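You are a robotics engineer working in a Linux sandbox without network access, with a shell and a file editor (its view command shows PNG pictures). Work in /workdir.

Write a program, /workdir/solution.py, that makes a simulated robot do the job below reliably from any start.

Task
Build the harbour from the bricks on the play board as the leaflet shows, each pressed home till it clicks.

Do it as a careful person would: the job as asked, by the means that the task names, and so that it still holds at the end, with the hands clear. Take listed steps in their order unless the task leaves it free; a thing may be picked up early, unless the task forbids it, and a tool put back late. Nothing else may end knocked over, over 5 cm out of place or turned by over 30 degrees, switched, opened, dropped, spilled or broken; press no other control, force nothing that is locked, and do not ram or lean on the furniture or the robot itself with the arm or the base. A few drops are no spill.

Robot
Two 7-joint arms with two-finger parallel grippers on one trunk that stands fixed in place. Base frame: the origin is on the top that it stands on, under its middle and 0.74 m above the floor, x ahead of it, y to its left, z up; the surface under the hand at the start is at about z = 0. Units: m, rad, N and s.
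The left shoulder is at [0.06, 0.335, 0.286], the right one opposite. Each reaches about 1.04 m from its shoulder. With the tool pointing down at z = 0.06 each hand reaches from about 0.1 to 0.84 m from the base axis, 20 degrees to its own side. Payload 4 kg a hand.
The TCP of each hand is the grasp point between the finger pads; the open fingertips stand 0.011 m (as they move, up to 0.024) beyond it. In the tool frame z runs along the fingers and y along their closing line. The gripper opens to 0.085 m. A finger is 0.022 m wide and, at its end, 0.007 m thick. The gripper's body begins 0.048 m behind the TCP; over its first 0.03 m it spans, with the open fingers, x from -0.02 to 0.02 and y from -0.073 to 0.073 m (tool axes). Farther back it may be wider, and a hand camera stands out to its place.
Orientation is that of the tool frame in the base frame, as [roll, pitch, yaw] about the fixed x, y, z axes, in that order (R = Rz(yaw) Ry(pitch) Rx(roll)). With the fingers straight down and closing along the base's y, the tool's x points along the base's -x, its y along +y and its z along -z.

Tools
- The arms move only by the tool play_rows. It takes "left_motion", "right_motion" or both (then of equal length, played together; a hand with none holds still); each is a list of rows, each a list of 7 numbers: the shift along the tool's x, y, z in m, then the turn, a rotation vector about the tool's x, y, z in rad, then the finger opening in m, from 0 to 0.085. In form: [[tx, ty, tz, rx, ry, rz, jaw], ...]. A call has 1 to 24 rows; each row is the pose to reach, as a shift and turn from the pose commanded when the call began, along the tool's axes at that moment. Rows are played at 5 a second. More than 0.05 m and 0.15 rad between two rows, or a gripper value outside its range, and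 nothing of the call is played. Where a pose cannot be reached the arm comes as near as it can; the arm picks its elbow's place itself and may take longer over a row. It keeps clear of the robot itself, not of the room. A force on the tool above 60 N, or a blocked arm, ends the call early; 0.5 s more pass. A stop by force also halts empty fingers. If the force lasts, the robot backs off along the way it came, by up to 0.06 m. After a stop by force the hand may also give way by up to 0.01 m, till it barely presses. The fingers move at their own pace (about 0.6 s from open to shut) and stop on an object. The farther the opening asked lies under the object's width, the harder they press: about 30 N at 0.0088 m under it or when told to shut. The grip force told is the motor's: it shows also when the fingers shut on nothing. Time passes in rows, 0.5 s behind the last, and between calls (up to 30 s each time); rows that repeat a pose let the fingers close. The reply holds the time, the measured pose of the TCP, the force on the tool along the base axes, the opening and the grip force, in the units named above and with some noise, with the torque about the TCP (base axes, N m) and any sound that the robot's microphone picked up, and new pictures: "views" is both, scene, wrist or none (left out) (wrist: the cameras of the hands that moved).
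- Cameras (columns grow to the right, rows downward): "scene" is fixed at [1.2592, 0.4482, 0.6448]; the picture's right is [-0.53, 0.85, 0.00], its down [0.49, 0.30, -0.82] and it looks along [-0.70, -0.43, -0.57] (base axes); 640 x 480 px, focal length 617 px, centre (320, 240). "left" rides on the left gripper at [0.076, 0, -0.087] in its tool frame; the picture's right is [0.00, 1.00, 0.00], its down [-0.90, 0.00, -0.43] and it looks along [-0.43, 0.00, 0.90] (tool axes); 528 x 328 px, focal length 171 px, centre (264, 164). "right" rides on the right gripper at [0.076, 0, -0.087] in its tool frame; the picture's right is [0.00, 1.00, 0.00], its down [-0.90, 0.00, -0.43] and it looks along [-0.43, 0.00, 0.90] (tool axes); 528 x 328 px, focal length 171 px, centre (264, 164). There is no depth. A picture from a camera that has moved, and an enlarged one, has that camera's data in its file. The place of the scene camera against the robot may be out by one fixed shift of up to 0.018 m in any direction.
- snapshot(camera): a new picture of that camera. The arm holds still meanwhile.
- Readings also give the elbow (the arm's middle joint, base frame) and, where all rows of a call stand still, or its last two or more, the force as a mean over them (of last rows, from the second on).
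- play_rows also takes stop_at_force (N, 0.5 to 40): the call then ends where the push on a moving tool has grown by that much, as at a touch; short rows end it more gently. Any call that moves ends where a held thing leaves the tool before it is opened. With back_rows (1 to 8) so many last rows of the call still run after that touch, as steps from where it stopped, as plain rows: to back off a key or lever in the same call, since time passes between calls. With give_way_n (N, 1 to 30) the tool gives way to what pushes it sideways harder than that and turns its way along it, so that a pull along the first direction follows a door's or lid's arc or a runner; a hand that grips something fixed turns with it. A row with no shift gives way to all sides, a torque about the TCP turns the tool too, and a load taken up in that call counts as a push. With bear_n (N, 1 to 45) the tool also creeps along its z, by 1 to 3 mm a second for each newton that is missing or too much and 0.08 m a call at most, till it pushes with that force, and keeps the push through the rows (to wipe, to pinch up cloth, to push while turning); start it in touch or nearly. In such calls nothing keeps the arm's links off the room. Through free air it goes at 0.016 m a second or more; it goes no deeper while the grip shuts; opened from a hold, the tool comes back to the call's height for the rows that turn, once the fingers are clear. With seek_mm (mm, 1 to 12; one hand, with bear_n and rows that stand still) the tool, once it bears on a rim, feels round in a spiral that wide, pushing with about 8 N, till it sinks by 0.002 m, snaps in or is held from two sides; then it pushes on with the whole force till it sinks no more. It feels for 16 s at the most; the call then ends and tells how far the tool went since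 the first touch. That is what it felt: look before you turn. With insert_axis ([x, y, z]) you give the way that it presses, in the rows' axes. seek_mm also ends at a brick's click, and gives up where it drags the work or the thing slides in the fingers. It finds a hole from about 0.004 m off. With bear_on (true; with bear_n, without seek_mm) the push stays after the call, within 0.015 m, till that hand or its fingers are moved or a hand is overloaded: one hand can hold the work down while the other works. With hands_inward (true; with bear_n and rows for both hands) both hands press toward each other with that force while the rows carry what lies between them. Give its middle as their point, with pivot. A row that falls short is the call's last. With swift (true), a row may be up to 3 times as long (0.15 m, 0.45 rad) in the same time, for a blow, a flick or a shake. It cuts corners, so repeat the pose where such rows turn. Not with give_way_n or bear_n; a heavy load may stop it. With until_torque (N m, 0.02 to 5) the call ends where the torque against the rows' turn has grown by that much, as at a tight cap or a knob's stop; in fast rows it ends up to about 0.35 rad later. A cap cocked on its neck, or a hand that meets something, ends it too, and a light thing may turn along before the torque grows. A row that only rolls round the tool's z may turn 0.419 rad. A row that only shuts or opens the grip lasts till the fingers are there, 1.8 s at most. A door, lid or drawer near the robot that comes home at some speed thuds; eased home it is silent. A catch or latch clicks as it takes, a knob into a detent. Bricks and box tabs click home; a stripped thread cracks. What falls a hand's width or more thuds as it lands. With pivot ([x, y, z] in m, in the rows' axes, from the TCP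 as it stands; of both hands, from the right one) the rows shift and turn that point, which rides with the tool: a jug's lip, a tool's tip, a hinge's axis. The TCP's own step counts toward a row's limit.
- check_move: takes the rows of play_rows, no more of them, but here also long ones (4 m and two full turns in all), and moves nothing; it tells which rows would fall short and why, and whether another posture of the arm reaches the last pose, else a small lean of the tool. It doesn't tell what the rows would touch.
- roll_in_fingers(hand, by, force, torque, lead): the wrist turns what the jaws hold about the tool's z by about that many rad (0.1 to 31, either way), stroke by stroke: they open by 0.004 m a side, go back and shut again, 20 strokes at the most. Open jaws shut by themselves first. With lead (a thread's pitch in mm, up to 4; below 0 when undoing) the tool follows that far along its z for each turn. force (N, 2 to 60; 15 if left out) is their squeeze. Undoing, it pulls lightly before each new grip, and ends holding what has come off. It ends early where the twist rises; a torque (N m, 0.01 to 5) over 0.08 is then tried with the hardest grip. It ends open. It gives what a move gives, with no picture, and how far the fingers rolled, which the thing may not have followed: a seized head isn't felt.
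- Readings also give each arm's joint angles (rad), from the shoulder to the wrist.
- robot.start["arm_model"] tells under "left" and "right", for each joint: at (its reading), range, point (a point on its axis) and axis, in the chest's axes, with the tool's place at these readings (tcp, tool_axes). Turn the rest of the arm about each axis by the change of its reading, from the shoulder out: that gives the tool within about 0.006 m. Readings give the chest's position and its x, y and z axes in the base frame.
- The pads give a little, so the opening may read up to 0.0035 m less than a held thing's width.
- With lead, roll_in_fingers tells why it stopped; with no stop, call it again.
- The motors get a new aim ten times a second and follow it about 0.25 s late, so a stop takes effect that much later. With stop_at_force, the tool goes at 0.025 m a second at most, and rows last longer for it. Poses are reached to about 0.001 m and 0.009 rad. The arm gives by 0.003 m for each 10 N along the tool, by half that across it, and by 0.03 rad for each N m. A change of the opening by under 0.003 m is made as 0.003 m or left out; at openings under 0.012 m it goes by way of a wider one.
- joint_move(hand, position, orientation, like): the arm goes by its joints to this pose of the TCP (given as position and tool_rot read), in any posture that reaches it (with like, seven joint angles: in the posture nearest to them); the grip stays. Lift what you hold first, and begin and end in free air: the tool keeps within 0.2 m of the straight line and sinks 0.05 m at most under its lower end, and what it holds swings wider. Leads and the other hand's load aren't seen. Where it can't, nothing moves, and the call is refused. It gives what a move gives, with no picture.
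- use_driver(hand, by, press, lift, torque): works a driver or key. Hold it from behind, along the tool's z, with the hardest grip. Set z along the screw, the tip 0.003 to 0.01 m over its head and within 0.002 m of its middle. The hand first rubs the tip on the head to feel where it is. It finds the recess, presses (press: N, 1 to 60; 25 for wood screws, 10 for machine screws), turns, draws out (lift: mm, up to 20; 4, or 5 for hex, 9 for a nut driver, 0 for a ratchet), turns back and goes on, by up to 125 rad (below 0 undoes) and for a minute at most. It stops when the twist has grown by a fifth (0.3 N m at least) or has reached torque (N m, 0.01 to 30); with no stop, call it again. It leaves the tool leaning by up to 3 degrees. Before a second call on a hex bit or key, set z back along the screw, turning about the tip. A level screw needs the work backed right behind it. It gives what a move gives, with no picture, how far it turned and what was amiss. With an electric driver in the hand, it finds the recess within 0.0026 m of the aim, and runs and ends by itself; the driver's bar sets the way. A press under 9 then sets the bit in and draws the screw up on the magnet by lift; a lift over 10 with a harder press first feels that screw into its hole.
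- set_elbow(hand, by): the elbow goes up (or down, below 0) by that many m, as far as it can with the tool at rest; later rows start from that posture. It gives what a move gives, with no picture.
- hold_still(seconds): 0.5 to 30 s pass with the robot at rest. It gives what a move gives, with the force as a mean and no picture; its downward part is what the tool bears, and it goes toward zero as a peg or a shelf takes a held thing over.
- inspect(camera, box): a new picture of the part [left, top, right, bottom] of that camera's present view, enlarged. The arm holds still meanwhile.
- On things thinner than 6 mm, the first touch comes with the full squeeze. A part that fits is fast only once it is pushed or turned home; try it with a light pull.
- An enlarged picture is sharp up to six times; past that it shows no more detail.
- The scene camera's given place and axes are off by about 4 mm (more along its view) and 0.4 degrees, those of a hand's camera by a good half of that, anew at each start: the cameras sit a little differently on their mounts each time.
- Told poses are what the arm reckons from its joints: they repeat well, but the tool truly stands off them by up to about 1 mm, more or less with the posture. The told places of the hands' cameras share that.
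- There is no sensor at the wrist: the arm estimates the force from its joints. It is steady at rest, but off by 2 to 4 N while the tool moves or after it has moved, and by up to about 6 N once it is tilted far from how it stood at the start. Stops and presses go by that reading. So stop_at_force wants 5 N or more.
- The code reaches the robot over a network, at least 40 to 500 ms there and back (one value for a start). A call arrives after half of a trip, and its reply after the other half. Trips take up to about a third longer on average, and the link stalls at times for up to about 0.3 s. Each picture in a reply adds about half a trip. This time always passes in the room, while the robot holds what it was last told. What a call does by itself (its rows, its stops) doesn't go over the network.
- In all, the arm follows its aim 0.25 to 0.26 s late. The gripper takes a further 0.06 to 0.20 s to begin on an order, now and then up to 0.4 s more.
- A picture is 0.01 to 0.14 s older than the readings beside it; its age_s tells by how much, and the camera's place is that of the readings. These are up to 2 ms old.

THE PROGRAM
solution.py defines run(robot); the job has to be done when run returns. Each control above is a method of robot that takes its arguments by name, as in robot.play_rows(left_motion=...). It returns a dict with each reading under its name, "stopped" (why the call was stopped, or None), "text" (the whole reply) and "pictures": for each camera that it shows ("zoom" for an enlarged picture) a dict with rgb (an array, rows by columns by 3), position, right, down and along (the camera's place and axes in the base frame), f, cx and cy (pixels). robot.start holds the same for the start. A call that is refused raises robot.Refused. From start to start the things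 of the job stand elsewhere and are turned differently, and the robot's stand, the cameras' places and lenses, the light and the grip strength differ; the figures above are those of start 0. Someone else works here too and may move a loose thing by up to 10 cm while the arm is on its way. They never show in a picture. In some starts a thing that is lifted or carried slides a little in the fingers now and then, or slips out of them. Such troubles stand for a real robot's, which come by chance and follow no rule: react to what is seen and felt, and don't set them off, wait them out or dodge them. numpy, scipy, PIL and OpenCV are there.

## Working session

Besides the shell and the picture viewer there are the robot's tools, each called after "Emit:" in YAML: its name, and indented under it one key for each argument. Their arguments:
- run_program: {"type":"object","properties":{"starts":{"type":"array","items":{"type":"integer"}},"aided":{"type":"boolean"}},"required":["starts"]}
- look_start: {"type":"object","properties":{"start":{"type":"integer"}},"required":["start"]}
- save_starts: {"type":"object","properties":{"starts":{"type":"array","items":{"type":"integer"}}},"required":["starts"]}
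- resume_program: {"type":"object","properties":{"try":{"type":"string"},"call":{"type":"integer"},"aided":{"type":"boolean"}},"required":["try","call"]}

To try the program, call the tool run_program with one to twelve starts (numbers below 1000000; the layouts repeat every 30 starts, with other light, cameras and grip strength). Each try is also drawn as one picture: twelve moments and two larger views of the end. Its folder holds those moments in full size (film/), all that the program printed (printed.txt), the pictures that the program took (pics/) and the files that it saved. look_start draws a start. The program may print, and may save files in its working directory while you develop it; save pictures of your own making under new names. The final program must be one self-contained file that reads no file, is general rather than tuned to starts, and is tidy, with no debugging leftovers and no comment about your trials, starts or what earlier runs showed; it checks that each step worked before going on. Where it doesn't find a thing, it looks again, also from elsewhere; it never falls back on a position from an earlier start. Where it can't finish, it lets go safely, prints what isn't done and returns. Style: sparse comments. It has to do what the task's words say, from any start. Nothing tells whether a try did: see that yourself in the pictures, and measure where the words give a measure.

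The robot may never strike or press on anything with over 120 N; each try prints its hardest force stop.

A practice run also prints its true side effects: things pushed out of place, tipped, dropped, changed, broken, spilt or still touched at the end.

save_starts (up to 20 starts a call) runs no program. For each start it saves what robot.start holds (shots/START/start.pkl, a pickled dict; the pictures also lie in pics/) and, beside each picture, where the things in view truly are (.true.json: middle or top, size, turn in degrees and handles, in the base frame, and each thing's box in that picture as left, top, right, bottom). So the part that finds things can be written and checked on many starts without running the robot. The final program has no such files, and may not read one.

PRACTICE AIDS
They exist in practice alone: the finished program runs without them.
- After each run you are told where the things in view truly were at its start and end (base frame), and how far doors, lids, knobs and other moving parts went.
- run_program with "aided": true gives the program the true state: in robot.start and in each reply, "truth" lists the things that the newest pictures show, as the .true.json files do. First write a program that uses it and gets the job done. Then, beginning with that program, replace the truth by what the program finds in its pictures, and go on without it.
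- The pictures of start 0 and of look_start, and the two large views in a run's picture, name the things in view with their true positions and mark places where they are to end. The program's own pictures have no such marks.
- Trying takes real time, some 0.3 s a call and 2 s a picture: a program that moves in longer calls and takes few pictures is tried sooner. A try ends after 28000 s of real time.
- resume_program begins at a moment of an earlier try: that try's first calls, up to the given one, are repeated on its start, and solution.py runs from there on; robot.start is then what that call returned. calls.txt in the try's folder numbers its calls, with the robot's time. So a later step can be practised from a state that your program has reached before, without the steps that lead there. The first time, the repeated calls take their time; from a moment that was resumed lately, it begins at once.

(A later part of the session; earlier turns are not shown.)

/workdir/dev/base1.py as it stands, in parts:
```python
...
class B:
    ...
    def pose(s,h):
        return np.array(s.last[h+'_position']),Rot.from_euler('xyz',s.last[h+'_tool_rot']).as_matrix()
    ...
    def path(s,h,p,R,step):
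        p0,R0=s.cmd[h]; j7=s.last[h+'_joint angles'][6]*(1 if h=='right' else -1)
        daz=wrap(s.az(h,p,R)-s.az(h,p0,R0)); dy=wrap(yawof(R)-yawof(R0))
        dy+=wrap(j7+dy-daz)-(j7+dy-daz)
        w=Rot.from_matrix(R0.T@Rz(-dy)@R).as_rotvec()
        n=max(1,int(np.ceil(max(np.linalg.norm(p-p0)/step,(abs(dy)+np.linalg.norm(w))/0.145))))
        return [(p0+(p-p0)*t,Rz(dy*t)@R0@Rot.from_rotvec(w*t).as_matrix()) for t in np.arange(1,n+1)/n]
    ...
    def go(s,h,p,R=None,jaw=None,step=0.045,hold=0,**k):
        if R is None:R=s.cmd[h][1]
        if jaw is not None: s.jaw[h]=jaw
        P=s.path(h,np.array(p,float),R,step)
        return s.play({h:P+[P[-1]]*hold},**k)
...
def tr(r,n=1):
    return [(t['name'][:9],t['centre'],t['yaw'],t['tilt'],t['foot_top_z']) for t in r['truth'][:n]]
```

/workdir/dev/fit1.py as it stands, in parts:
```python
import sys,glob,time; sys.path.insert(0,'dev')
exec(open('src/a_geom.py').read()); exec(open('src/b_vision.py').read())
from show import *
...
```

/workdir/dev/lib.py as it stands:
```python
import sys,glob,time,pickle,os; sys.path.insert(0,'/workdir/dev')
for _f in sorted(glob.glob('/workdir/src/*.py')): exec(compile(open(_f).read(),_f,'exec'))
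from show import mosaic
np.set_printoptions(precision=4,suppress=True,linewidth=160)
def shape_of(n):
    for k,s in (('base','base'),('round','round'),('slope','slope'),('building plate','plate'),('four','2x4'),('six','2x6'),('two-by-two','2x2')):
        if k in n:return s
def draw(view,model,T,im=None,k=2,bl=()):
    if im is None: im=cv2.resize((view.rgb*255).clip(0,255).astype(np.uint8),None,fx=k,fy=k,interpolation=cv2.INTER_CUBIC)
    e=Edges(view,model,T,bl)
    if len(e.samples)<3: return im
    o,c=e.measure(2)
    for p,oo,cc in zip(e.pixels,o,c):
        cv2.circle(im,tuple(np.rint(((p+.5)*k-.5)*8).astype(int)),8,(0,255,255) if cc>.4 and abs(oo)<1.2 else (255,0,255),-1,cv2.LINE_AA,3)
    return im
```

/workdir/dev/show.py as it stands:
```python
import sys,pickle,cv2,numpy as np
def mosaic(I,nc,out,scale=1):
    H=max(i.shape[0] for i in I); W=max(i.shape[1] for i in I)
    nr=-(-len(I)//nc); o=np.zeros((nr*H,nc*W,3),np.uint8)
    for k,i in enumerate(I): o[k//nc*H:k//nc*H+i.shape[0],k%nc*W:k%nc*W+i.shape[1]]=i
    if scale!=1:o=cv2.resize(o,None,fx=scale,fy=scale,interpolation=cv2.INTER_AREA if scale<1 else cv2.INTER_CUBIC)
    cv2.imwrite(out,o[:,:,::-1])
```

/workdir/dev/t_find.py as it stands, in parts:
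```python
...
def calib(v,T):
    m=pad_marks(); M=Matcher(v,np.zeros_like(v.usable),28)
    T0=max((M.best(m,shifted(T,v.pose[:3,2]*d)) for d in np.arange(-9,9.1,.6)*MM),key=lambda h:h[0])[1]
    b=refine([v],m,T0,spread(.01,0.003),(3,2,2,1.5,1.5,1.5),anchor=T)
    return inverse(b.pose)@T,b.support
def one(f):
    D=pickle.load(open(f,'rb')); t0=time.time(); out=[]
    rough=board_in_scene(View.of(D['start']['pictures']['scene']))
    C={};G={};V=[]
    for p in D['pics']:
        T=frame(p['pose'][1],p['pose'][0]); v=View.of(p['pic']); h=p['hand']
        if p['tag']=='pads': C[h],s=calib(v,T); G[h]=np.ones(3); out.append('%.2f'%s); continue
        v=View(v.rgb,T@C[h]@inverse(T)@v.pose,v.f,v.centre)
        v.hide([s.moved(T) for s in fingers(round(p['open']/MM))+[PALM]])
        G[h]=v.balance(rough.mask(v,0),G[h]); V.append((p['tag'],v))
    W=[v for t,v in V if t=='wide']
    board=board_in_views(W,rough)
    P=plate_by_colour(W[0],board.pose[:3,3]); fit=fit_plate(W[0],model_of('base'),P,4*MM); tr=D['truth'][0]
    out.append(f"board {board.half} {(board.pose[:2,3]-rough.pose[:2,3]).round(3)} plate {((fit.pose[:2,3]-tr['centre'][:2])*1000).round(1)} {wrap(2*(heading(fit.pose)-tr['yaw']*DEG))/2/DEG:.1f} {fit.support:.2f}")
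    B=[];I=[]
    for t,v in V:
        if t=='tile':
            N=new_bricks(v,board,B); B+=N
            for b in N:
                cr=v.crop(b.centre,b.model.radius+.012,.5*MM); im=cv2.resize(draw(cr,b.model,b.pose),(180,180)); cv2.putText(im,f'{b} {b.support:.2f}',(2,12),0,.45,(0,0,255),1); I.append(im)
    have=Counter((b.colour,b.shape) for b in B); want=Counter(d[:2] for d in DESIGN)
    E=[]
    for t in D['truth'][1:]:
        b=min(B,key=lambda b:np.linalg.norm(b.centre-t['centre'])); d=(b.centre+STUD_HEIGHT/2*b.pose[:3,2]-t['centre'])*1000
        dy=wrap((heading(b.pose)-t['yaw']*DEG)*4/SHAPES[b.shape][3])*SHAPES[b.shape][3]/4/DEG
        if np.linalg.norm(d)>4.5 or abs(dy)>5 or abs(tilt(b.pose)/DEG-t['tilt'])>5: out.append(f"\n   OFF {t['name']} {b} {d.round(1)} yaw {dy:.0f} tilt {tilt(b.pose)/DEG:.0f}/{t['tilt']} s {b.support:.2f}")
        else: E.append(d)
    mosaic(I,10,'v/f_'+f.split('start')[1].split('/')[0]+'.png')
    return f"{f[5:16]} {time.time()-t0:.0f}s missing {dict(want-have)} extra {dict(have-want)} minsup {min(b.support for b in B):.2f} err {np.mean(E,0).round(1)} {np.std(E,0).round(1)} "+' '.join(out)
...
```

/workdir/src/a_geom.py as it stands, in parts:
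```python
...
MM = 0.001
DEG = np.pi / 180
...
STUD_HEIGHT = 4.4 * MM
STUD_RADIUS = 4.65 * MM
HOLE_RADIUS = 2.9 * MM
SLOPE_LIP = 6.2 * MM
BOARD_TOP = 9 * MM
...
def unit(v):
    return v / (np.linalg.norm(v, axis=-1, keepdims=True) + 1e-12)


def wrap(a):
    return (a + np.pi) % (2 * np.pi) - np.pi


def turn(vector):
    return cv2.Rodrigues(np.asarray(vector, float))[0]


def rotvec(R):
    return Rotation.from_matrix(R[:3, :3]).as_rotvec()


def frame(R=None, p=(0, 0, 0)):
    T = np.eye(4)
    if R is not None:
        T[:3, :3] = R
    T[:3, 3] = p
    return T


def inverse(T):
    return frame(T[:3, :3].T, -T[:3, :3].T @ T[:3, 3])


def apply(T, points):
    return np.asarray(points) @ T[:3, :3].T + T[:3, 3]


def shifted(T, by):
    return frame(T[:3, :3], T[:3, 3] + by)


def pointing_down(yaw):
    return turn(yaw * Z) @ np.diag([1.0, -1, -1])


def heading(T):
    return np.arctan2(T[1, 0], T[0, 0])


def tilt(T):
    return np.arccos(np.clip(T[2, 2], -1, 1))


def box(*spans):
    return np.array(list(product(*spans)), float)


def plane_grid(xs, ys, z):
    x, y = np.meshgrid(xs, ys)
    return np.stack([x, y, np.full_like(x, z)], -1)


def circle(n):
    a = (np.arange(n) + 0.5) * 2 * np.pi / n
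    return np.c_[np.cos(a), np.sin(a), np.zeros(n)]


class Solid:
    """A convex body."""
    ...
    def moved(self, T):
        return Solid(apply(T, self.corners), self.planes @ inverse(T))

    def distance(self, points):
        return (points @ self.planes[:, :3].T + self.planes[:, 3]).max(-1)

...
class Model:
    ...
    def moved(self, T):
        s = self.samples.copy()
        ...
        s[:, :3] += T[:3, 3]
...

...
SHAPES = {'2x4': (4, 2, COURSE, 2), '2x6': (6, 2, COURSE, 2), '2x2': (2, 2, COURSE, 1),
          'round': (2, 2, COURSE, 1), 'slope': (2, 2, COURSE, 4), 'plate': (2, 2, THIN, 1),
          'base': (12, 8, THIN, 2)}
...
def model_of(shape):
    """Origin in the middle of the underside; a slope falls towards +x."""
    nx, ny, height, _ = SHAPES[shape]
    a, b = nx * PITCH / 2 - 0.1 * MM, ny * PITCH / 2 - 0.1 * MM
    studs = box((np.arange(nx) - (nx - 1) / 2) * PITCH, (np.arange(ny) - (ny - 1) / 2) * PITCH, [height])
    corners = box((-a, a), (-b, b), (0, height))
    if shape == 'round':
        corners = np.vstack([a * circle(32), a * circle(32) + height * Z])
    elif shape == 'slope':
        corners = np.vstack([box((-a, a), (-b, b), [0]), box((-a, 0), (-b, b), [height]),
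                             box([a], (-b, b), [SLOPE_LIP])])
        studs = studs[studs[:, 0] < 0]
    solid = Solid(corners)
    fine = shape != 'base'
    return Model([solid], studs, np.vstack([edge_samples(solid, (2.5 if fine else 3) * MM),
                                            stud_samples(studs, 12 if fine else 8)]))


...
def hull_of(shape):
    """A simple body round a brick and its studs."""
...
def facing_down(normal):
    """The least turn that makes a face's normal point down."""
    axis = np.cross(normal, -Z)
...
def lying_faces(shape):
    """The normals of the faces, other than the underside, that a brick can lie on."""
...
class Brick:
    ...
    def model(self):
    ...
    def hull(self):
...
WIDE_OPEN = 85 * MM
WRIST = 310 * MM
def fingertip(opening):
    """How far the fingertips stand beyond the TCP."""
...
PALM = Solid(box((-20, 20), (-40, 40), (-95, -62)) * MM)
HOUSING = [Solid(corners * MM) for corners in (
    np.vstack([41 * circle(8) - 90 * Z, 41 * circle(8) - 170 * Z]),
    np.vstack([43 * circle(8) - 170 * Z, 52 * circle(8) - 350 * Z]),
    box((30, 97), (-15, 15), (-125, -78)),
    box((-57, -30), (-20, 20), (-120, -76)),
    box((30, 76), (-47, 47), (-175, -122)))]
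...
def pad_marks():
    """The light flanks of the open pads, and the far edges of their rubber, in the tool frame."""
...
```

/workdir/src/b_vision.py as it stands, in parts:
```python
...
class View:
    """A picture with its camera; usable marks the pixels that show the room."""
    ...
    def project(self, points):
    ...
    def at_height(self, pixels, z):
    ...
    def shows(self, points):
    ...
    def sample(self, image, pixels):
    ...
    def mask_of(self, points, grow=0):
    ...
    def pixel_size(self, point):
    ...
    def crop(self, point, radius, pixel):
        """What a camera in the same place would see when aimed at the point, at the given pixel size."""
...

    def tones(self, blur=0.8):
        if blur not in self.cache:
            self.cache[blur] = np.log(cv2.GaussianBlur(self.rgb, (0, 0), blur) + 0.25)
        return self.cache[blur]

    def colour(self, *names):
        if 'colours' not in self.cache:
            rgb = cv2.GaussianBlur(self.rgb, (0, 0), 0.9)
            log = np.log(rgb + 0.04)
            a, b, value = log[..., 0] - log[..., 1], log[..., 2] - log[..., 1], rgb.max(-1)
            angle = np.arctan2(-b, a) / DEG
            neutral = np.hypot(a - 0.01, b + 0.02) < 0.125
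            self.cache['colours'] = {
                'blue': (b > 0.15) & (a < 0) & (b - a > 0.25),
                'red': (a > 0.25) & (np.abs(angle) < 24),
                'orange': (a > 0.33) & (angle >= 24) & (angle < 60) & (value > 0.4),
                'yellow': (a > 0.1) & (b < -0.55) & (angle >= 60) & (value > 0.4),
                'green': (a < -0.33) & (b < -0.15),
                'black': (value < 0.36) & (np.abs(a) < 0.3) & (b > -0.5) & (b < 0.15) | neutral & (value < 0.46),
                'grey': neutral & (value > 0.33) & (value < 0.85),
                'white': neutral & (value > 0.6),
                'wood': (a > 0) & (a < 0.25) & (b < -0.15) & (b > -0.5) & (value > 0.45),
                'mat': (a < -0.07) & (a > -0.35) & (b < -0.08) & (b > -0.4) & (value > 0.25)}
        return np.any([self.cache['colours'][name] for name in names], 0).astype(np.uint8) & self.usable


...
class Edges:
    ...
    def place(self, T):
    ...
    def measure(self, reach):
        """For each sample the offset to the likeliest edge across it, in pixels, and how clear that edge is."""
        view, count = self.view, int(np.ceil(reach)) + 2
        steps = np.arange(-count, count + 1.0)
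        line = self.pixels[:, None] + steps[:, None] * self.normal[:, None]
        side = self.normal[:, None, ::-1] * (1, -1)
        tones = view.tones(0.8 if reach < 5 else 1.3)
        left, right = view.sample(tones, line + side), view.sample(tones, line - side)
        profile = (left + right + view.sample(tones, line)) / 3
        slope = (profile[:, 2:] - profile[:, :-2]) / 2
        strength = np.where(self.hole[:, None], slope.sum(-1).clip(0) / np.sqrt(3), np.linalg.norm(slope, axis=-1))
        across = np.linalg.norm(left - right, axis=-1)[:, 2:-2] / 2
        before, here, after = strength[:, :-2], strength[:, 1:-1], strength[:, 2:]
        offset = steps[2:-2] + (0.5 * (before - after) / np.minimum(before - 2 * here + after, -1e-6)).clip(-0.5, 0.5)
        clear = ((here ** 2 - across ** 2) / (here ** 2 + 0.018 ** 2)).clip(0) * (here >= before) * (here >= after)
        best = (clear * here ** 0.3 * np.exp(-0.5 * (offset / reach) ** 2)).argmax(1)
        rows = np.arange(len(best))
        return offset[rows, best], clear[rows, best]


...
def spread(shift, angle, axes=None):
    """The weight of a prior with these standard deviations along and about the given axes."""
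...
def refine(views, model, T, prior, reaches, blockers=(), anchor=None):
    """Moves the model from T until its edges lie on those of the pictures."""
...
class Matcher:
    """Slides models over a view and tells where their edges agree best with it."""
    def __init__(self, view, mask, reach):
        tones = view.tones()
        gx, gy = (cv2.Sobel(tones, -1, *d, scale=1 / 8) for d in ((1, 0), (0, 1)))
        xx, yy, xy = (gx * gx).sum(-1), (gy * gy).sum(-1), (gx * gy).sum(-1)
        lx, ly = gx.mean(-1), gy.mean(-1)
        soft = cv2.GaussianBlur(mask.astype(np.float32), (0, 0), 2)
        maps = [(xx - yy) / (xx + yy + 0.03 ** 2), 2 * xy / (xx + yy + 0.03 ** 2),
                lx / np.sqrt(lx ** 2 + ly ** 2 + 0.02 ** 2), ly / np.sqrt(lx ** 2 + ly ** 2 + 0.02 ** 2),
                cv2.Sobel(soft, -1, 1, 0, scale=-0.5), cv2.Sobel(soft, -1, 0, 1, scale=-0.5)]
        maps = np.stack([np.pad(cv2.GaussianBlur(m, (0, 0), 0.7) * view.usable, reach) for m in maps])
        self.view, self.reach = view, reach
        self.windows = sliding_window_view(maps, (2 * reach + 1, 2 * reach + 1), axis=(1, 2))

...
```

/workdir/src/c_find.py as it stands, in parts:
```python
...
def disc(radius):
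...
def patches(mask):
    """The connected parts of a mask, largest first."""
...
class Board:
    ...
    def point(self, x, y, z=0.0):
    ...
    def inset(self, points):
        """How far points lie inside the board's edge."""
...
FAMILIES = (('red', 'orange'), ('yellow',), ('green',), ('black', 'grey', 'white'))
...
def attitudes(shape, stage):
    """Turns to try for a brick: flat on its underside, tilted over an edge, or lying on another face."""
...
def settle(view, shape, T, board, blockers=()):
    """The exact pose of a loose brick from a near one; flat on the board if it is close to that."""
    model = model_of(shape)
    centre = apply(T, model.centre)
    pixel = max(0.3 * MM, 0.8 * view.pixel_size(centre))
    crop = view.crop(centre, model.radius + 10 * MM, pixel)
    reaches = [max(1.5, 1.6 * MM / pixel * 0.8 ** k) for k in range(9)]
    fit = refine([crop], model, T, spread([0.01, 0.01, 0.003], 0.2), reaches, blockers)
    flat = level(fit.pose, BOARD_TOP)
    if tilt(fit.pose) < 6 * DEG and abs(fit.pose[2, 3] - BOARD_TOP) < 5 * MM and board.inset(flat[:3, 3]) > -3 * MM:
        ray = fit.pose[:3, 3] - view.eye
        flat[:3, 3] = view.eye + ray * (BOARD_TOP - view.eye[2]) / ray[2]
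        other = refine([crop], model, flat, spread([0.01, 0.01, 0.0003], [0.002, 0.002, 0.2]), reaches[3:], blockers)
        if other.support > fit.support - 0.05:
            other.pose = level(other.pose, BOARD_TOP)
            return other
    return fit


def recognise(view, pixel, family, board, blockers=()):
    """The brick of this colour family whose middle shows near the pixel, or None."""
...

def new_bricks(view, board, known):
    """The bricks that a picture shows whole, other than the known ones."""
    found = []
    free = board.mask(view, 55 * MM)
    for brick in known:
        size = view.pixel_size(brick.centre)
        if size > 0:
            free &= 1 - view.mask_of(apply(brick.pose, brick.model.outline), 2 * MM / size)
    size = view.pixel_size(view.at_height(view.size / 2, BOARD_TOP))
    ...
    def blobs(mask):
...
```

```bash
cd /workdir && python3 - <<'E'
s=open('src/b_vision.py').read()
s=s.replace('''    def tones(self, blur=0.8):
        if blur not in self.cache:
            self.cache[blur] = np.log(cv2.GaussianBlur(self.rgb, (0, 0), blur) + 0.25)
''','''    def smooth(self, blur):
        if blur not in self.cache:
            self.cache[blur] = cv2.GaussianBlur(self.rgb, (0, 0), blur)
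''')
s=s.replace("rgb = cv2.GaussianBlur(self.rgb, (0, 0), 0.9)","rgb = self.smooth(0.8)")
s=s.replace('''        tones = view.tones(0.8 if reach < 5 else 1.3)
        left, right = view.sample(tones, line + side), view.sample(tones, line - side)
        profile = (left + right + view.sample(tones, line)) / 3
''','''        rgb = view.smooth(0.8 if reach < 5 else 1.3)
        strips = np.stack([view.sample(rgb, line + k * side) for k in (-1, 0, 1)])
        left, middle, right = strips / (strips[1].mean(1, keepdims=True) + 0.25)
        profile = (left + middle + right) / 3
''')
s=s.replace("tones = view.tones()","tones = np.log(view.smooth(0.8) + 0.25)")
open('src/b_vision.py','w').write(s)
s=open('src/c_find.py').read()
s=s.replace('''    if tilt(fit.pose) < 6 * DEG and abs(fit.pose[2, 3] - BOARD_TOP) < 5 * MM and board.inset(flat[:3, 3]) > -3 * MM:
        ray = fit.pose[:3, 3] - view.eye
''','''    ray = fit.pose[:3, 3] - view.eye
    if tilt(fit.pose) < 7 * DEG and abs(fit.pose[2, 3] - BOARD_TOP) < -0.02 * ray[2] and board.inset(flat[:3, 3]) > -3 * MM:
''')
a=s.index('def new_bricks')
s=s[:a]+'''def blobs(view, board, known):
    """Patches of brick colours on or beside the board that no known brick explains: (family, mask, pixel size)."""
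    free = board.mask(view, 55 * MM)
    for brick in known:
        if view.pixel_size(brick.centre) > 0:
            free &= 1 - view.mask_of(apply(brick.pose, brick.model.outline), 2.5 * MM / view.pixel_size(brick.centre))
    size = view.pixel_size(view.at_height(view.size / 2, BOARD_TOP))
    found = []
    for family in FAMILIES:
        mask = cv2.morphologyEx(view.colour(*family) & free, cv2.MORPH_CLOSE, disc(1.2 * MM / size))
        parts = patches(cv2.morphologyEx(mask, cv2.MORPH_OPEN, disc(2.5 * MM / size)))
        found += [(family, part, size) for part in parts if 1.8e-4 < part.sum() * size ** 2 < 90e-4]
    return found


def middle(mask):
    return np.argwhere(mask).mean(0)[::-1]


def new_bricks(view, board, known):
    """The bricks that a picture shows whole, other than the known ones."""
    border = cv2.erode(view.usable, disc(2), borderValue=0) == 0
    found, queue = [], blobs(view, board, known)
    while queue:
        family, blob, size = queue.pop(0)
        if border[blob].any():
            continue
        seeds = [middle(blob)]
        pixels = np.argwhere(blob)[:, ::-1].astype(np.float32)
        if len(pixels) * size ** 2 > 14e-4:
            seeds += list(cv2.kmeans(pixels, 2, None, (cv2.TERM_CRITERIA_MAX_ITER, 10, 0), 2, 0)[2])
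        blockers = [b.body for b in known + found if np.linalg.norm(b.centre - view.at_height(seeds[0], 0.02)) < 0.1]
        best, most = None, 0
        for seed in seeds:
            brick = recognise(view, seed, family, board, blockers)
            if brick and all(b.hull.distance(brick.centre) > 0 for b in known + found):
                covered = view.mask_of(apply(brick.pose, brick.model.outline), 1.5 * MM / size)[blob].mean()
                if covered * (brick.support - 0.3) > most:
                    best, most = brick, covered * (brick.support - 0.3)
                if covered > 0.85:
                    break
        if best:
            found.append(best)
            queue += [b for b in blobs(view, board, known + found) if b[0] == family and (b[1] & blob).any()]
    return found
'''
open('src/c_find.py','w').write(s)
s=open('dev/t_find.py').read()
s=s.replace('''        if np.linalg.norm(d)>4.5 or''','''        if np.linalg.norm(d)>25: continue
        if np.linalg.norm(d)>5.5 or''')
s=s.replace('''    mosaic(I,10''','''    for t,v in V:
        if t=='half':
            S=[v.at_height(middle(m),.02) for _,m,_ in blobs(v,board,[])]
            for b in B:
                if v.shows(b.centre) and min(np.linalg.norm(b.centre-p) for p in S)>.03: out.append(f'[unseen {b}]')
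            out.append(f'rest {len(blobs(v,board,B))}')
    mosaic(I,10''').replace("board {board.half} {(board.pose[:2,3]-rough.pose[:2,3]).round(3)} plate {((fit.pose[:2,3]-tr['centre'][:2])*1000).round(1)} {wrap(2*(heading(fit.pose)-tr['yaw']*DEG))/2/DEG:.1f} {fit.support:.2f}","").replace("out.append('%.2f'%s); ","")
open('dev/t_find.py','w').write(s)
E
OMP_NUM_THREADS=1 python3 dev/t_find.py
```

```text
007_start0/ 9s missing {('red', '2x4'): 1} extra {} minsup 0.66 err [ 0.5 -0.4 -1.9] [0.5 1.1 1.9]  rest 2 rest 1
007_start27 6s missing {} extra {} minsup 0.52 err [ 0.1 -0.7 -1.5] [1.2 1.1 1.7]  
   OFF red two-by-four brick red 2x4 [-2.8 -2.5 -6.3] yaw -0 tilt 1/0 s 0.82 
   OFF green two-by-two sloped brick green slope [-1.8  0.6  6.7] yaw 105 tilt 89/90 s 0.52 rest 2 rest 0
007_start5/ 28s missing {('green', 'slope'): 1, ('black', 'round'): 1} extra {} minsup 0.62 err [-0.7 -0.  -1.9] [0.6 0.8 1.9]  
   OFF yellow two-by-two brick yellow 2x2 [-2.7 -0.9 -5.6] yaw -0 tilt 0/0 s 0.75 rest 15 rest 6
008_start1/ 7s missing {('grey', '2x4'): 1, ('orange', '2x6'): 1} extra {('white', 'round'): 1} minsup 0.47 err [-0.6 -1.  -0.9] [0.8 1.1 1.3]  
   OFF green two-by-two sloped brick green slope [-3.  -3.5 -3.8] yaw 0 tilt 2/0 s 0.81 rest 3 rest 2
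008_start11 5s missing {('red', '2x4'): 1, ('green', 'slope'): 1, ('orange', '2x6'): 1} extra {} minsup 0.68 err [ 0.  -0.7 -0.9] [0.4 1.  1.5]  rest 3 rest 2
008_start12 7s missing {} extra {('grey', '2x4'): 1} minsup 0.56 err [ 0.6  0.1 -1.6] [1.7 0.6 1.8]  
   OFF red two-by-four brick red 2x4 [ 1.7  2.3 -5.1] yaw 0 tilt 13/13 s 0.86 rest 0 rest 0
008_start16 8s missing {('orange', '2x6'): 1} extra {} minsup 0.76 err [-1.1  1.2 -1.3] [0.4 0.9 1.7]  rest 2 rest 0
008_start2/ 6s missing {} extra {} minsup 0.65 err [ 0.1  1.5 -0.2] [1.4 0.7 0.2]  
   OFF red two-by-four brick red 2x4 [-2.   4.6 -3.1] yaw -0 tilt 11/11 s 0.86 
   OFF red two-by-four brick red 2x4 [-1.3  0.3 -5.4] yaw -1 tilt 0/0 s 0.81 rest 1 rest 0
008_start20 5s missing {('grey', '2x4'): 1, ('orange', '2x6'): 1, ('black', 'round'): 1} extra {} minsup 0.69 err [ 1.6 -1.2 -1.3] [0.9 0.8 2.2]  
   OFF red round brick red round [ 1.5 -3.6 -4.4] yaw -0 tilt 1/0 s 0.80 
   OFF green two-by-two sloped brick green slope [ 3.  -3.6 -3.8] yaw -1 tilt 20/21 s 0.78 rest 2 rest 3
008_start24 6s missing {('white', 'round'): 1, ('orange', '2x6'): 1} extra {} minsup 0.68 err [ 1.  -0.5 -0.9] [1.3 1.3 1.2]  
   OFF grey two-by-four brick grey 2x4 [ 4.1  2.  -4.5] yaw 0 tilt 6/0 s 0.80 rest 1 rest 1
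008_start26 6s missing {} extra {} minsup 0.66 err [ 0.1 -0.6 -1.6] [0.8 0.8 1.6]  
   OFF yellow two-by-four brick yellow 2x4 [-2.5 -0.1 -5.1] yaw 0 tilt 1/0 s 0.79 
   OFF red two-by-four brick red 2x4 [-3.  -1.9 -5.7] yaw -0 tilt 1/0 s 0.78 
   OFF yellow two-by-two brick yellow 2x2 [ 0.7  1.6 -6.4] yaw 0 tilt 20/21 s 0.78 rest 2 rest 2
008_start3/ 8s missing {('grey', '2x4'): 1} extra {('white', 'slope'): 1} minsup 0.46 err [-0.3 -1.5 -1.7] [0.8 0.8 1.7]  
   OFF red two-by-four brick red 2x4 [-0.3 -0.2 -6.2] yaw -1 tilt 14/14 s 0.73 
   OFF white round brick white round [-1.5 -0.9 -1.4] yaw -7 tilt 27/27 s 0.60 [unseen white slope] rest 1 rest 5
008_start4/ 5s missing {('grey', '2x4'): 1} extra {('green', 'slope'): 1} minsup 0.46 err [ 0.9 -0.5 -2.1] [0.9 1.4 1.9]  
   OFF red two-by-four brick red 2x4 [-2.  -2.5 -5.6] yaw 0 tilt 1/0 s 0.81 
   OFF red two-by-two building plate red plate [ 1.7 -2.9 -4.6] yaw -0 tilt 25/25 s 0.86 rest 1 rest 0
008_start6/ 10s missing {} extra {} minsup 0.60 err [-1.5  1.4 -1.1] [0.6 0.7 1.3]  rest 4 rest 1
008_start8/ 10s missing {('orange', '2x6'): 1} extra {} minsup 0.66 err [ 0.3 -0.1 -1.2] [0.6 0.6 1.7]  rest 1 rest 3
```

```bash
cd /workdir && sed -i 's/a, b = nx \* PITCH \/ 2 - 0.1 \* MM, ny \* PITCH \/ 2 - 0.1 \* MM/a, b = nx * PITCH \/ 2 - PLAY, ny * PITCH \/ 2 - PLAY/; s/^SLOPE_LIP = /PLAY = 0.1 * MM\nSLOPE_LIP = /' src/a_geom.py && cat > dev/dims2.py <<'E'
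from lib import *
import lib; G=lib.__dict__
from t_find import calib
data=[]
for f in sorted(glob.glob('runs/00[78]_*/data.pkl')):
    D=pickle.load(open(f,'rb')); C={}
    for p in D['pics']:
        T=frame(p['pose'][1],p['pose'][0]); v=View.of(p['pic']); h=p['hand']
        if p['tag']=='pads': C[h],s=calib(v,T)
        if p['tag']!='close':continue
        v=View(v.rgb,T@C[h]@inverse(T)@v.pose,v.f,v.centre)
        t=min(D['truth'][1:],key=lambda t:np.linalg.norm(v.project(np.array(t['centre']))-v.size/2))
        sh=shape_of(t['name']); m=model_of(sh); c=np.array(t['centre'])
        cr=v.crop(c,m.radius+.02,.8*MM); M=Matcher(cr,cr.colour(t['name'].split()[0]),10)
        H=sorted([M.best(m,frame(R,c-R@m.centre)) for R in attitudes(sh,0)+attitudes(sh,1)],key=lambda h:-h[0])
        b=max([refine([cr],m,h[1],spread([.01,.01,.005],.3),(4,3,3,2,2,1.5)) for h in H[:4]],key=lambda f:f.evidence)
        cr=v.crop(c,m.radius+.008,.25*MM)
        b=refine([cr],m,b.pose,spread([.01,.01,.01],.3),(4,3,3,2,2,1.5,1.5,1.5,1.5))
        if b.support>.55: data.append((cr,sh,b.pose,t))
def score(**k):
    old={n:G[n] for n in k}; G.update(k); model_of.cache_clear()
    S=[];E={}
    for cr,sh,T,t in data:
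        m=model_of(sh); b=refine([cr],m,T,spread([.01,.01,.01],.3),(3,2,2,1.5,1.5,1.5))
        S.append(b.support)
        lo=apply(b.pose,m.outline); c=(m.outline.min(0)+m.outline.max(0))/2
        E.setdefault(sh,[]).append((apply(b.pose,c)-t['centre'])*1000)
    A=np.vstack(list(E.values()))
    print(k,np.mean(S).round(3),A.mean(0).round(2),A.std(0).round(2),{s:round(float(np.mean(e,0)[2]),1) for s,e in E.items()})
    G.update(old)
score()
for h in (.2,.3,.4): score(PLAY=h*MM)
G['PLAY']=.25*MM
for h in (4.0,4.2,4.6): score(STUD_HEIGHT=h*MM)
for h in (2.8,3.0): score(HOLE_RADIUS=h*MM)
for h in (4.55,4.75): score(STUD_RADIUS=h*MM)
E
OMP_NUM_THREADS=1 python3 dev/dims2.py
```

```text
{} 0.865 [ 0.06  0.04 -1.44] [1.1  1.15 1.18] {'plate': -2.6, 'slope': -2.1, '2x4': -1.1, 'round': -0.6, '2x2': -1.8}
{'PLAY': 0.0002} 0.87 [ 0.15  0.04 -0.58] [1.1  1.14 0.98] {'plate': -1.4, 'slope': -1.0, '2x4': -0.4, 'round': 0.1, '2x2': -0.7}
{'PLAY': 0.0003} 0.87 [0.24 0.04 0.24] [1.1  1.12 0.88] {'plate': -0.3, 'slope': 0.2, '2x4': 0.1, 'round': 0.9, '2x2': 0.1}
{'PLAY': 0.0004} 0.863 [0.33 0.02 1.03] [1.11 1.12 0.95] {'plate': 0.8, 'slope': 1.3, '2x4': 0.6, 'round': 1.7, '2x2': 1.0}
{'STUD_HEIGHT': 0.004} 0.872 [ 0.19  0.04 -0.24] [1.1  1.13 0.94] {'plate': -0.7, 'slope': -0.6, '2x4': -0.2, 'round': 0.4, '2x2': -0.6}
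{'STUD_HEIGHT': 0.004200000000000001} 0.872 [ 0.2   0.04 -0.21] [1.1  1.13 0.92] {'plate': -0.7, 'slope': -0.5, '2x4': -0.1, 'round': 0.5, '2x2': -0.5}
{'STUD_HEIGHT': 0.0046} 0.868 [ 0.2   0.04 -0.11] [1.1  1.13 0.93] {'plate': -0.9, 'slope': -0.3, '2x4': -0.1, 'round': 0.6, '2x2': -0.1}
{'HOLE_RADIUS': 0.0028} 0.859 [ 0.21  0.04 -0.11] [1.1  1.13 0.98] {'plate': -0.7, 'slope': -0.4, '2x4': -0.1, 'round': 0.6, '2x2': -0.2}
{'HOLE_RADIUS': 0.003} 0.863 [ 0.19  0.04 -0.21] [1.1  1.13 0.86] {'plate': -1.0, 'slope': -0.4, '2x4': -0.2, 'round': 0.5, '2x2': -0.4}
{'STUD_RADIUS': 0.00455} 0.87 [ 0.2   0.04 -0.12] [1.1  1.13 0.92] {'plate': -0.9, 'slope': -0.3, '2x4': -0.1, 'round': 0.6, '2x2': -0.1}
{'STUD_RADIUS': 0.00475} 0.864 [ 0.2   0.04 -0.21] [1.1  1.13 0.91] {'plate': -0.9, 'slope': -0.4, '2x4': -0.2, 'round': 0.5, '2x2': -0.4}
```

```bash
cd /workdir && sed -i 's/^PLAY = .*/PLAY = 0.27 * MM/; s/^STUD_HEIGHT = .*/STUD_HEIGHT = 4.2 * MM/' src/a_geom.py && python3 - <<'E'
import pickle
d=pickle.load(open('/workdir/shots/0/start.pkl','rb')); print(list(d)); print(d['arm_model']['right']['axis'][6], d['arm_model']['right']['point'][:2], d['stopped'] if 'stopped' in d else '')
E
cat > src/d_arm.py <<'E'


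# ---------------------------------------------------------------- the arms

UPPER_ARM, FOREARM = 0.4208, 0.3143
NEAREST, FARTHEST = 0.265, 0.722
ROW_TURN = 0.14


def tool_yaw(T):
    return np.arctan2(T[1, 0] + T[0, 1], T[0, 0] - T[1, 1])


def lean(T):
    return np.pi - tilt(T)


def backed(T, by):
    return shifted(T, -by * T[:3, 2])


def line(start, goal, step):
    """Poses from start to goal, no farther apart than a row may be."""
    way, spin = goal[:3, 3] - start[:3, 3], rotvec(inverse(start) @ goal)
    count = max(1, int(np.ceil(max(np.linalg.norm(way) / step, np.linalg.norm(spin) / ROW_TURN))))
    return [frame(start[:3, :3] @ turn(t * spin), start[:3, 3] + t * way) for t in np.arange(1, count + 1) / count]


class Hand:
    """One arm with its gripper and its camera."""

    def __init__(self, robot, name):
        self.robot, self.name = robot, name
        self.read(robot.start)
        arm = robot.start['arm_model'][name]
        self.shoulder = np.array([*arm['point'][0][:2], arm['point'][1][2]]) + robot.start['chest position']
        self.sense = -np.sign(np.dot(arm['axis'][6], self.pose[:3, 2]))
        self.rest = frame(pointing_down(0), (0.33, self.shoulder[1], 0.36))
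        self.lens = View.of(robot.start['pictures'][name])
        self.mount = inverse(self.pose) @ self.lens.pose
        self.correction, self.gain = np.eye(4), np.ones(3)
        self.jaw = WIDE_OPEN

    def read(self, reply):
        def reading(key):
            return np.array(reply[f'{self.name}_{key}'], float)

        self.pose = frame(Rotation.from_euler('xyz', reading('tool_rot')).as_matrix(), reading('position'))
        self.force, self.opening = reading('contact_force'), float(reading('opening'))
        self.joints = reading('joint angles')
        self.clicked = any('heard' in row and 'click' in row for row in reply.get('text', '').splitlines())

    def wrist(self, T):
        return T[:3, 3] - WRIST * T[:3, 2] - self.shoulder

    def posture(self, T):
        """The wrist's distance from the shoulder, its bend and its twist, with the elbow up."""
        wrist = self.wrist(T)
        along, reach = unit(wrist), np.linalg.norm(wrist)
        span = np.clip(reach, 0.12, 0.734)
        foot = (UPPER_ARM ** 2 - FOREARM ** 2 + span ** 2) / (2 * span)
        rise = np.sqrt(UPPER_ARM ** 2 - foot ** 2) * unit(Z - along[2] * along)
        forearm = unit((span - foot) * along - rise) @ T[:3, :3]
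        return reach, np.arccos(forearm[2]), np.arctan2(forearm[1], forearm[0])

    def strain(self, T):
        """Near zero for an easy pose, infinite for one that the arm cannot take."""
        reach, bend, twist = self.posture(T)
        if not (NEAREST < reach < FARTHEST and 0.25 < bend < 1.95 and abs(twist) < 2.5):
            return np.inf
        return (twist / 2.5) ** 4 + (max(0, reach - 0.68, 0.32 - reach) / 0.035) ** 2 + max(0, 0.5 - bend) * 6

    def within_reach(self, T, farthest=FARTHEST + 0.006):
        wrist = self.wrist(T)
        out = np.linalg.norm(wrist[:2])
        low, high = np.sqrt(np.maximum(np.array([NEAREST, farthest]) ** 2 - wrist[2] ** 2, 0.2 ** 2))
        return shifted(T, (np.clip(out, low, high) - out) * unit(wrist * (1, 1, 0)))

    def spin_to(self, goal):
        """The turn about the vertical that leads to the goal without passing the wrist's stop."""
        here, there = (np.arctan2(*self.wrist(T)[1::-1]) for T in (self.pose, goal))
        about = self.posture(goal)[2] - self.sense * self.joints[6] + wrap(there - here)
        return about + wrap(tool_yaw(goal) - tool_yaw(self.pose) - about)

    def play(self, poses, **options):
        """Follows the poses; False if the motion was stopped."""
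        base = self.pose
        for part in np.array_split(np.array(poses), -(-len(poses) // 21)):
            rows = [[*map(float, T[:3, 3]), *map(float, rotvec(T)), float(self.jaw)] for T in inverse(base) @ part]
            reply = self.robot.play_rows(**{f'{self.name}_motion': rows}, **options)
            self.read(reply)
            if reply['stopped']:
                note('stopped', self.name, reply['stopped'], self.force)  #D
                return False
            base = part[-1]
        return True

    def glide(self, goal, step=0.02, **options):
        return self.play(line(self.pose, goal, step), **options)

    def set_jaw(self, opening):
        self.jaw = opening
        self.play([self.pose])

    def miss(self, goal):
        """How far the hand is from a pose, with a degree counted as a millimetre."""
        error = inverse(self.pose) @ goal
        return max(np.linalg.norm(error[:3, 3]), np.linalg.norm(rotvec(error)) / DEG * MM)

    def fingers(self):
        return [solid.moved(self.pose) for solid in fingers(round(self.opening / MM)) + [PALM]]

    def picture(self, point=None, radius=None):
        """The camera's whole view, or an enlarged one that shows a ball round the point."""
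        size = self.lens.size
        if point is None:
            left, top, zoom = 0, 0, 1
        else:
            camera = View(self.lens.rgb, self.pose @ self.mount, self.lens.f, self.lens.centre)
            pixels = camera.project(point + radius * circle(8))
            low, high = pixels.min(0), pixels.max(0)
            zoom = np.clip((size / (high - low)).min(), 1, 6)
            left, top = np.clip((low + high - size / zoom) / 2, 0, size - size / zoom).astype(int)
        if zoom < 1.15:
            picture = self.robot.snapshot(camera=self.name)['pictures'][self.name]
        else:
            width, height = (size / zoom).astype(int)
            corners = [int(v) for v in (left, top, left + width, top + height)]
            picture = self.robot.inspect(camera=self.name, box=corners)['pictures']['zoom']
        view = View.of(picture)
        self.pose = view.pose @ inverse(self.mount)
        return View(view.rgb, self.pose @ self.correction @ self.mount, view.f, view.centre)

    def calibrate(self):
        """Finds how the camera truly sits from where it sees the open pads."""
        view, marks = self.picture(apply(self.pose, (11 * MM, 0, -8 * MM)), 38 * MM), pad_marks()
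        matcher = Matcher(view, np.zeros_like(view.usable), 28)
        tries = [matcher.best(marks, shifted(self.pose, depth * view.pose[:3, 2]))
                 for depth in np.arange(-10, 10.1, 0.6) * MM]
        fit = refine([view], marks, max(tries, key=lambda t: t[0])[1], spread(0.01, 0.003),
                     (3, 2, 2, 1.5, 1.5, 1.5), anchor=self.pose)
        if fit.support > 0.65:
            self.correction = inverse(fit.pose) @ self.pose @ self.correction
        note('calibrated', self.name, round(fit.support, 2), self.correction[:3, 3] / MM, rotvec(self.correction) / MM)  #D
        return fit.support > 0.65
E
cat > src/e_plan.py <<'E'


# ---------------------------------------------------------------- planning

HOVER = 36 * MM
STAGING = 10


class Bundle:
    """Solids stacked for quick tests."""

    def __init__(self, solids):
        self.corners, self.planes = (np.stack([np.resize(a, (max(map(len, arrays)), a.shape[1])) for a in arrays])
                                     for arrays in ([s.corners for s in solids], [s.planes for s in solids]))


@lru_cache(None)
def empty_hand(millimetres):
    return Bundle(fingers(millimetres) + [PALM] + HOUSING)


def hand_body(opening, load=None):
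    if load is None:
        return empty_hand(round(opening / MM))
    return Bundle(fingers(round(opening / MM)) + [PALM] + HOUSING + [load])


def surroundings(board):
    """Room to keep free beside the board: the counter with what stands on it, and the leaflet."""
    x, y = board.half
    return [Solid(apply(board.pose, corners)) for corners in (
        box((-x - 0.5, 0.06), (y + 0.044, y + 0.4), (-0.1, 0.19)),
        box((-x - 0.5, 0.03), (y + 0.135, y + 0.4), (0, 0.45)),
        np.vstack([box((-x - 0.3, -x - 0.02), (-0.29, 0.29), [0]), box((-x - 0.3, -x - 0.13), (-0.29, 0.29), [0.31])]))]


def column(place, radius, low, high):
    return Solid(np.vstack([radius * circle(8) + (*place[:2], z) for z in (low, high)]))


class Space:
    """What a hand has to keep clear of: small things, fixtures and the ground."""

    def __init__(self, board, things, fixtures):
        self.board, self.count = board, len(things)
        self.solids = Bundle(things + fixtures)
        self.middles = self.solids.corners.mean(1)[:, :2]

    def gaps(self, body, T, lifts=np.zeros(1)):
        """Least distances to the three, for each of the lifts."""
        near = np.linalg.norm(self.middles - T[:2, 3], axis=1) < 0.24
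        near[self.count:] = True
        corners, planes = self.solids.corners[near], self.solids.planes[near]
        own_corners, own_planes = apply(T, body.corners), body.planes @ inverse(T)

        def apart(planes, corners, sign):
            distance = corners.transpose(1, 0, 2) @ planes[..., :3].reshape(-1, 3).T
            distance = distance.min(0).reshape(len(corners), *planes.shape[:2]) + planes[..., 3]
            return (distance + sign * lifts[:, None, None, None] * planes[..., 2]).max(-1)

        gap = np.maximum(apart(planes, own_corners, 1).swapaxes(1, 2), apart(own_planes, corners, -1)).min(-1)
        points = np.vstack([*own_corners, *(own_corners[:2] + np.roll(own_corners[:2], 4, axis=1)) / 2])
        split = near[:self.count].sum()
        return (gap[:, :split].min(1, initial=1), gap[:, split:].min(1),
                (points[:, 2] - self.board.ground(points)).min() + lifts)

    def crowding(self, body, T):
        """Zero with room to spare, infinite if the body would touch something."""
        things, fixtures, ground = np.ravel(self.gaps(body, T)) / MM
        if things < 1.5 or fixtures < 0 or ground < 0.8:
            return np.inf
        return 0.4 * max(0, 6 - things) + 0.1 * max(0, 15 - fixtures) + 0.5 * max(0, 3 - ground)


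def route(hand, goal, space, body, low):
    """Poses that lead the hand to the goal, clear of everything; with low, no higher than that needs."""
    start, spin = hand.pose, hand.spin_to(goal)
    way = goal[:3, 3] - start[:3, 3]
    rest = rotvec(start[:3, :3].T @ turn(-spin * Z) @ goal[:3, :3])
    length, turning = np.linalg.norm(way[:2]), abs(spin) + np.linalg.norm(rest)
    lifts = np.arange(0, 0.36, 0.008)
    best = None
    for begin, end in ((0, 1), (0.5, 1), (0, 0.5)):
        shares = np.linspace(0, 1, 2 + int(max(length / 0.025, turning / (end - begin) / 0.26)))
        floor = np.full_like(shares, min(start[2, 3], goal[2, 3])) if low else start[2, 3] + shares * way[2]
        poses, heights = [], []
        for share, z in zip(shares, floor):
            t = np.clip((share - begin) / (end - begin), 0, 1)
            T = frame(turn(t * spin * Z) @ start[:3, :3] @ turn(t * rest), (*(start[:2, 3] + share * way[:2]), z))
            things, fixtures, ground = space.gaps(body, hand.within_reach(T), lifts)
            free = (things > 10 * MM) & (fixtures > -2 * MM) & (ground > 10 * MM)
            poses.append(T)
            heights.append(z + lifts[free.argmax() if free.any() else np.argmax(np.minimum(things, fixtures))])
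        heights[0], heights[-1] = max(heights[0], start[2, 3]), max(heights[-1], goal[2, 3])
        raised = np.mean(heights - floor)
        if best is None or raised < best[0] - 0.015:
            best = raised, poses, np.array(heights), shares * length, floor
        if best[0] < 0.015:
            break
    _, poses, heights, along, floor = best
    slack = np.where(heights > floor, 0.03, 0)[:, None]
    heights = (heights[:, None] - 1.2 * np.maximum(np.abs(along[:, None] - along) - slack, 0) - 1e3 * (heights <= floor)[:, None])
    heights = np.maximum(heights.max(0), floor)
    corners = [hand.within_reach(shifted(T, (z - T[2, 3]) * Z)) for T, z in zip(poses, heights)]
    return even_rows([start, *corners, goal], 0.03 if low else 0.042)


def even_rows(corners, step):
    """Rows along a chain of poses, as long as the limits allow, with a row at each sharp corner."""
    fine = [T for a, b in zip(corners, corners[1:]) for T in line(a, b, step / 4) for T in [T]]
    rows, last, held = [], corners[0], None
    for T, after in zip(fine, fine[1:] + fine[-1:]):
        ahead = inverse(last) @ after
        before, beyond = T[:3, 3] - last[:3, 3], after[:3, 3] - T[:3, 3]
        sharp = min(np.linalg.norm(before), np.linalg.norm(beyond)) > MM and unit(before) @ unit(beyond) < 0.6
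        if sharp or T is after or np.linalg.norm(ahead[:3, 3]) > step or np.linalg.norm(rotvec(ahead)) > ROW_TURN:
            rows.append(T)
            last = T
    return rows


@dataclass
class Grasp:
    """The hold is the tool's pose in the brick's frame."""
    cost: float
    hand: Hand
    brick: Brick
    hold: np.ndarray
    width: float
    opening: float

    @property
    def tool(self):
        return self.brick.pose @ self.hold

    @property
    def load(self):
        return hull_of(self.brick.shape).moved(inverse(self.hold))


def approaches(brick):
    """Turns of the tool in a brick's frame that set the pads on it, each with a cost."""
    down, upright = -brick.pose[2, :3], tilt(brick.pose) < 45 * DEG
    if brick.shape != 'round':
        axes = [X, Y, Z]
    else:
        axes = list(circle(24)[:12]) if upright else [Z, unit(np.cross(Z, down + 1e-3 * X))]
        axes += [X, Y] * int(tilt(brick.pose) > 135 * DEG)
    for closing in axes + [-axis for axis in axes]:
        if abs(closing @ down) > 0.68 or upright and abs(closing[2]) > 0.5:
            continue
        straight = -Z if upright else unit(down - closing * (closing @ down))
        awkward = 6 * (brick.shape == 'slope' and abs(closing[1]) < 0.5)
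        for pitch, roll in product((0, 8, -8, 16, -16, 26, -26, 36, -36, 46, -46, 56, -56), (0, 12, -12, 24, -24)):
            z = turn(pitch * DEG * closing) @ straight
            R = np.c_[np.cross(closing, z), closing, z] @ turn(roll * DEG * X)
            yield awkward + abs(roll) * 0.6 + abs(pitch) * 0.06 * upright, R, roll == 0


def turns_to_right(shape, down):
    """How many times a brick that lies with this way down has to be turned over."""
    if down[2] < -0.7:
        return 0
    return 2 if down[2] > 0.5 or shape == '2x6' and abs(down[1]) > 0.7 else 1


def landings(shape, hold):
    """Ways to set a held brick down: turns still to do after it, the face it lies on, its turn as it is let go."""
    model = model_of(shape)
    solid, towards = model.solids[0], hold[:3, 2]
    faces = [-Z, Z, unit(towards * (1, 1, 0) + 1e-3 * X)] if shape == 'round' else [-Z, *(
        sign * face for face in lying_faces(shape) for sign in (1, -1) if (solid.planes[:, :3] @ face * sign).max() > 0.99)]
    for face in faces:
        angle = np.arccos(np.clip(face @ towards, -1, 1))
        limit = (27 if face @ hold[:3, 0] > 0 else 57) * DEG
        axis = unit(np.cross(face, towards))
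        short = max(0, angle - limit)
        falls = turn((short + 10 * DEG * (short > 0)) * axis) @ face
        weight = solid.corners.mean(0)
        exits = -(solid.planes @ (*weight, 1)) / np.maximum(solid.planes[:, :3] @ falls, 1e-9)
        if short < 45 * DEG and solid.planes[exits.argmin(), :3] @ face > 0.9:
            yield turns_to_right(shape, face), face, facing_down(turn(short * axis) @ face), short


def seating(hand, seat, hold, width, space):
    """The cost and the tool's pose for pressing a brick in this hold onto its seat."""
    best = np.inf, None
    nx = SHAPES[seat.shape][0]
    grip = apply(hold, (0, 0, fingertip(width) - 6 * MM))
    if lean(hold) > 13 * DEG or np.linalg.norm(grip[:2]) > (7 if nx == 2 else 14) * MM:
        return best
    for quarters in range(0, 4, SHAPES[seat.shape][3]):
        T = seat.pose @ frame(turn(quarters * np.pi / 2 * Z)) @ hold
        cost = max(hand.strain(T), hand.strain(shifted(T, HOVER * Z)))
        if cost < best[0]:
            cost += space.crowding(hand_body(width + 7 * MM), T)
            if cost < best[0]:
                best = cost, T
    return best


def plan_grasp(brick, seat, hands, spaces, limit=np.inf):
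    """The best way to take a brick on its way to the seat (or, with no seat, just to move it), or None."""
    model, ways = brick.model, []
    turns = turns_to_right(brick.shape, -brick.pose[2, :3])
    for cost, R, square in approaches(brick):
        width = np.ptp(model.outline @ R[:, 1])
        centre = model.centre + R[:, 1] * (np.ptp(model.outline @ R[:, 1]) / 2 + (model.outline @ R[:, 1]).min()
                                           - model.centre @ R[:, 1])
        T = brick.pose @ frame(R, centre - fingertip(min(width, WIDE_OPEN)) * R[:, 2])
        if width > 76 * MM or lean(T) > 60 * DEG:
            continue
        cost += 2 * lean(T) ** 2 + 2 * (width > 50 * MM)
        strains = [(hand, hand.strain(T)) for hand in hands]
        direct = square and seat is not None and lean(R) < 10 * DEG
        for hand, strain in strains:
            if strain < np.inf:
                ways.append((cost + strain + STAGING * (not direct), direct, hand, R, centre, width))
    depths = ((2.1, 0), (1.2, 1.5), (0.2, 4)) if brick.shape == 'plate' else ((4.6, 0), (2.4, 0.3), (0, 1.5), (-2.5, 4))
    best = None
    for base, direct, hand, R, centre, width in sorted(ways, key=lambda way: way[0]):
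        if base >= limit:
            break
        left = min((landing[0] + landing[3] / 3 for landing in landings(brick.shape, frame(R))), default=np.inf)
        base += STAGING * left * (1.5 if left >= turns > 0 else 1)
        long = np.ptp(model.corners @ R[:, 0]) > 55 * MM and abs(R[2, 0]) < 0.75
        slides = (0, 4.5, -4.5) + (12, -12, 22, -22) * bool(long)
        options = sorted((shallow + 0.2 * abs(slide) + tight, depth, slide, gap) for (depth, shallow), slide, (gap, tight)
                         in product(depths, slides, ((14, 0), (8, 1.5))))
        for extra, depth, slide, gap in options:
            cost = base + extra
            if cost >= limit:
                break
            hold = frame(R, centre + R @ (slide * MM, 0, depth * MM - fingertip(width)))
            opening, T = min(width + gap * MM, WIDE_OPEN), brick.pose @ hold
            space = spaces[hand]
            worst = min(np.ravel(space.gaps(hand_body(opening), T))) if extra == 0 else 0
            if worst < -16 * MM - 16 * MM * long:
                break
            cost += space.crowding(hand_body(opening), T)
            if cost < limit:
                closed = space.gaps(hand_body(width), T)[2][0]
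                cost += np.inf if closed < 0.5 * MM or hand.strain(T) == np.inf else 0
            if cost < limit and direct:
                cost += min(STAGING, seating(hand, seat, hold, width, space)[0])
            if cost < limit:
                best, limit = Grasp(cost, hand, brick, hold, width, opening), cost
    return best


def plan_rest(grasp, seat, hands, spaces, board):
    """Where to set a held brick down so that it is easy to take again: the tool's pose and the brick's, or None."""
    hand, shape, space = grasp.hand, grasp.brick.shape, spaces[grasp.hand]
    model = model_of(shape)
    spots = apply(board.pose, plane_grid(*(np.arange(-h, h, 0.02) for h in board.half), BOARD_TOP).reshape(-1, 3))
    spots = spots[board.inset(spots) > model.radius + 0.025]
    things = space.solids.planes[:space.count]
    room = np.min([Solid(None, planes).distance(spots + 4 * MM * Z) for planes in things], 0) - model.radius
    aim = hand.pose[:3, 3] if seat is None else (hand.pose[:3, 3] + seat.centre) / 2
    costs = 6 * np.linalg.norm((spots - aim)[:, :2], axis=1) + 150 * np.maximum(0.035 - room, 0)
    costs += 30 * np.maximum(model.radius + 0.07 - board.inset(spots), 0)
    body, ways = hand_body(min(grasp.width + 10 * MM, WIDE_OPEN)), []
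    for turns, face, R, short in landings(shape, grasp.hold):
        drop = ((model.outline - model.centre) @ R[2]).min()
        for spot, cost in zip(spots[room > 8 * MM], costs[room > 8 * MM]):
            for yaw in np.arange(0, 360, 30) * DEG:
                ways.append((cost + STAGING * (turns + short / 3), turns, spot, turn(yaw * Z), R, face, drop))
    best, limit, tried = None, np.inf, 0
    for cost, turns, spot, yaw, R, face, drop in sorted(ways, key=lambda way: way[0]):
        if cost >= limit or tried > 60:
            break
        T = frame(yaw @ R, spot - drop * Z - yaw @ R @ model.centre) @ grasp.hold
        cost += max(hand.strain(T), hand.strain(shifted(T, 0.04 * Z)))
        if cost >= limit:
            continue
        T = shifted(T, max(0, 1.5 * MM - space.gaps(body, T)[2][0]) * Z)
        cost += space.crowding(body, T)
        flat = yaw @ facing_down(face)
        pose = frame(flat, spot - ((model.corners - model.centre) @ flat[2]).min() * Z - flat @ model.centre)
        if cost < limit and seat is not None:
            placing = [h for h in hands if h.strain(h.within_reach(seat.pose)) is not None]
            after = plan_grasp(Brick(grasp.brick.colour, shape, pose), seat, placing, spaces,
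                               min(limit - cost + 0.5, 8) + 2 * STAGING * turns) if turns == 0 else None
            cost += 0 if turns else STAGING if after is None else max(0, after.cost - 1.5)
            tried += after is not None or turns > 0
        if cost < limit:
            best, limit = (T, pose), cost
    return best
E
python3 -c "
import sys; sys.path.insert(0,'/workdir/dev'); from lib import *"
```

```text
['stopped', 'text', 'clock', 'left_position', 'left_tool_rot', 'left_contact_force', 'left_ft_torque', 'left_opening', 'left_finger_force', 'left_joint angles', 'left_elbow', 'right_position', 'right_tool_rot', 'right_contact_force', 'right_ft_torque', 'right_opening', 'right_finger_force', 'right_joint angles', 'right_elbow', 'chest position', 'chest axes', 'pictures', 'arm_model']
[-0.0006, -0.0003, 1.0] [[0.06, -0.33, -0.1283], [0.0578, -0.3349, 0.0]] None
```

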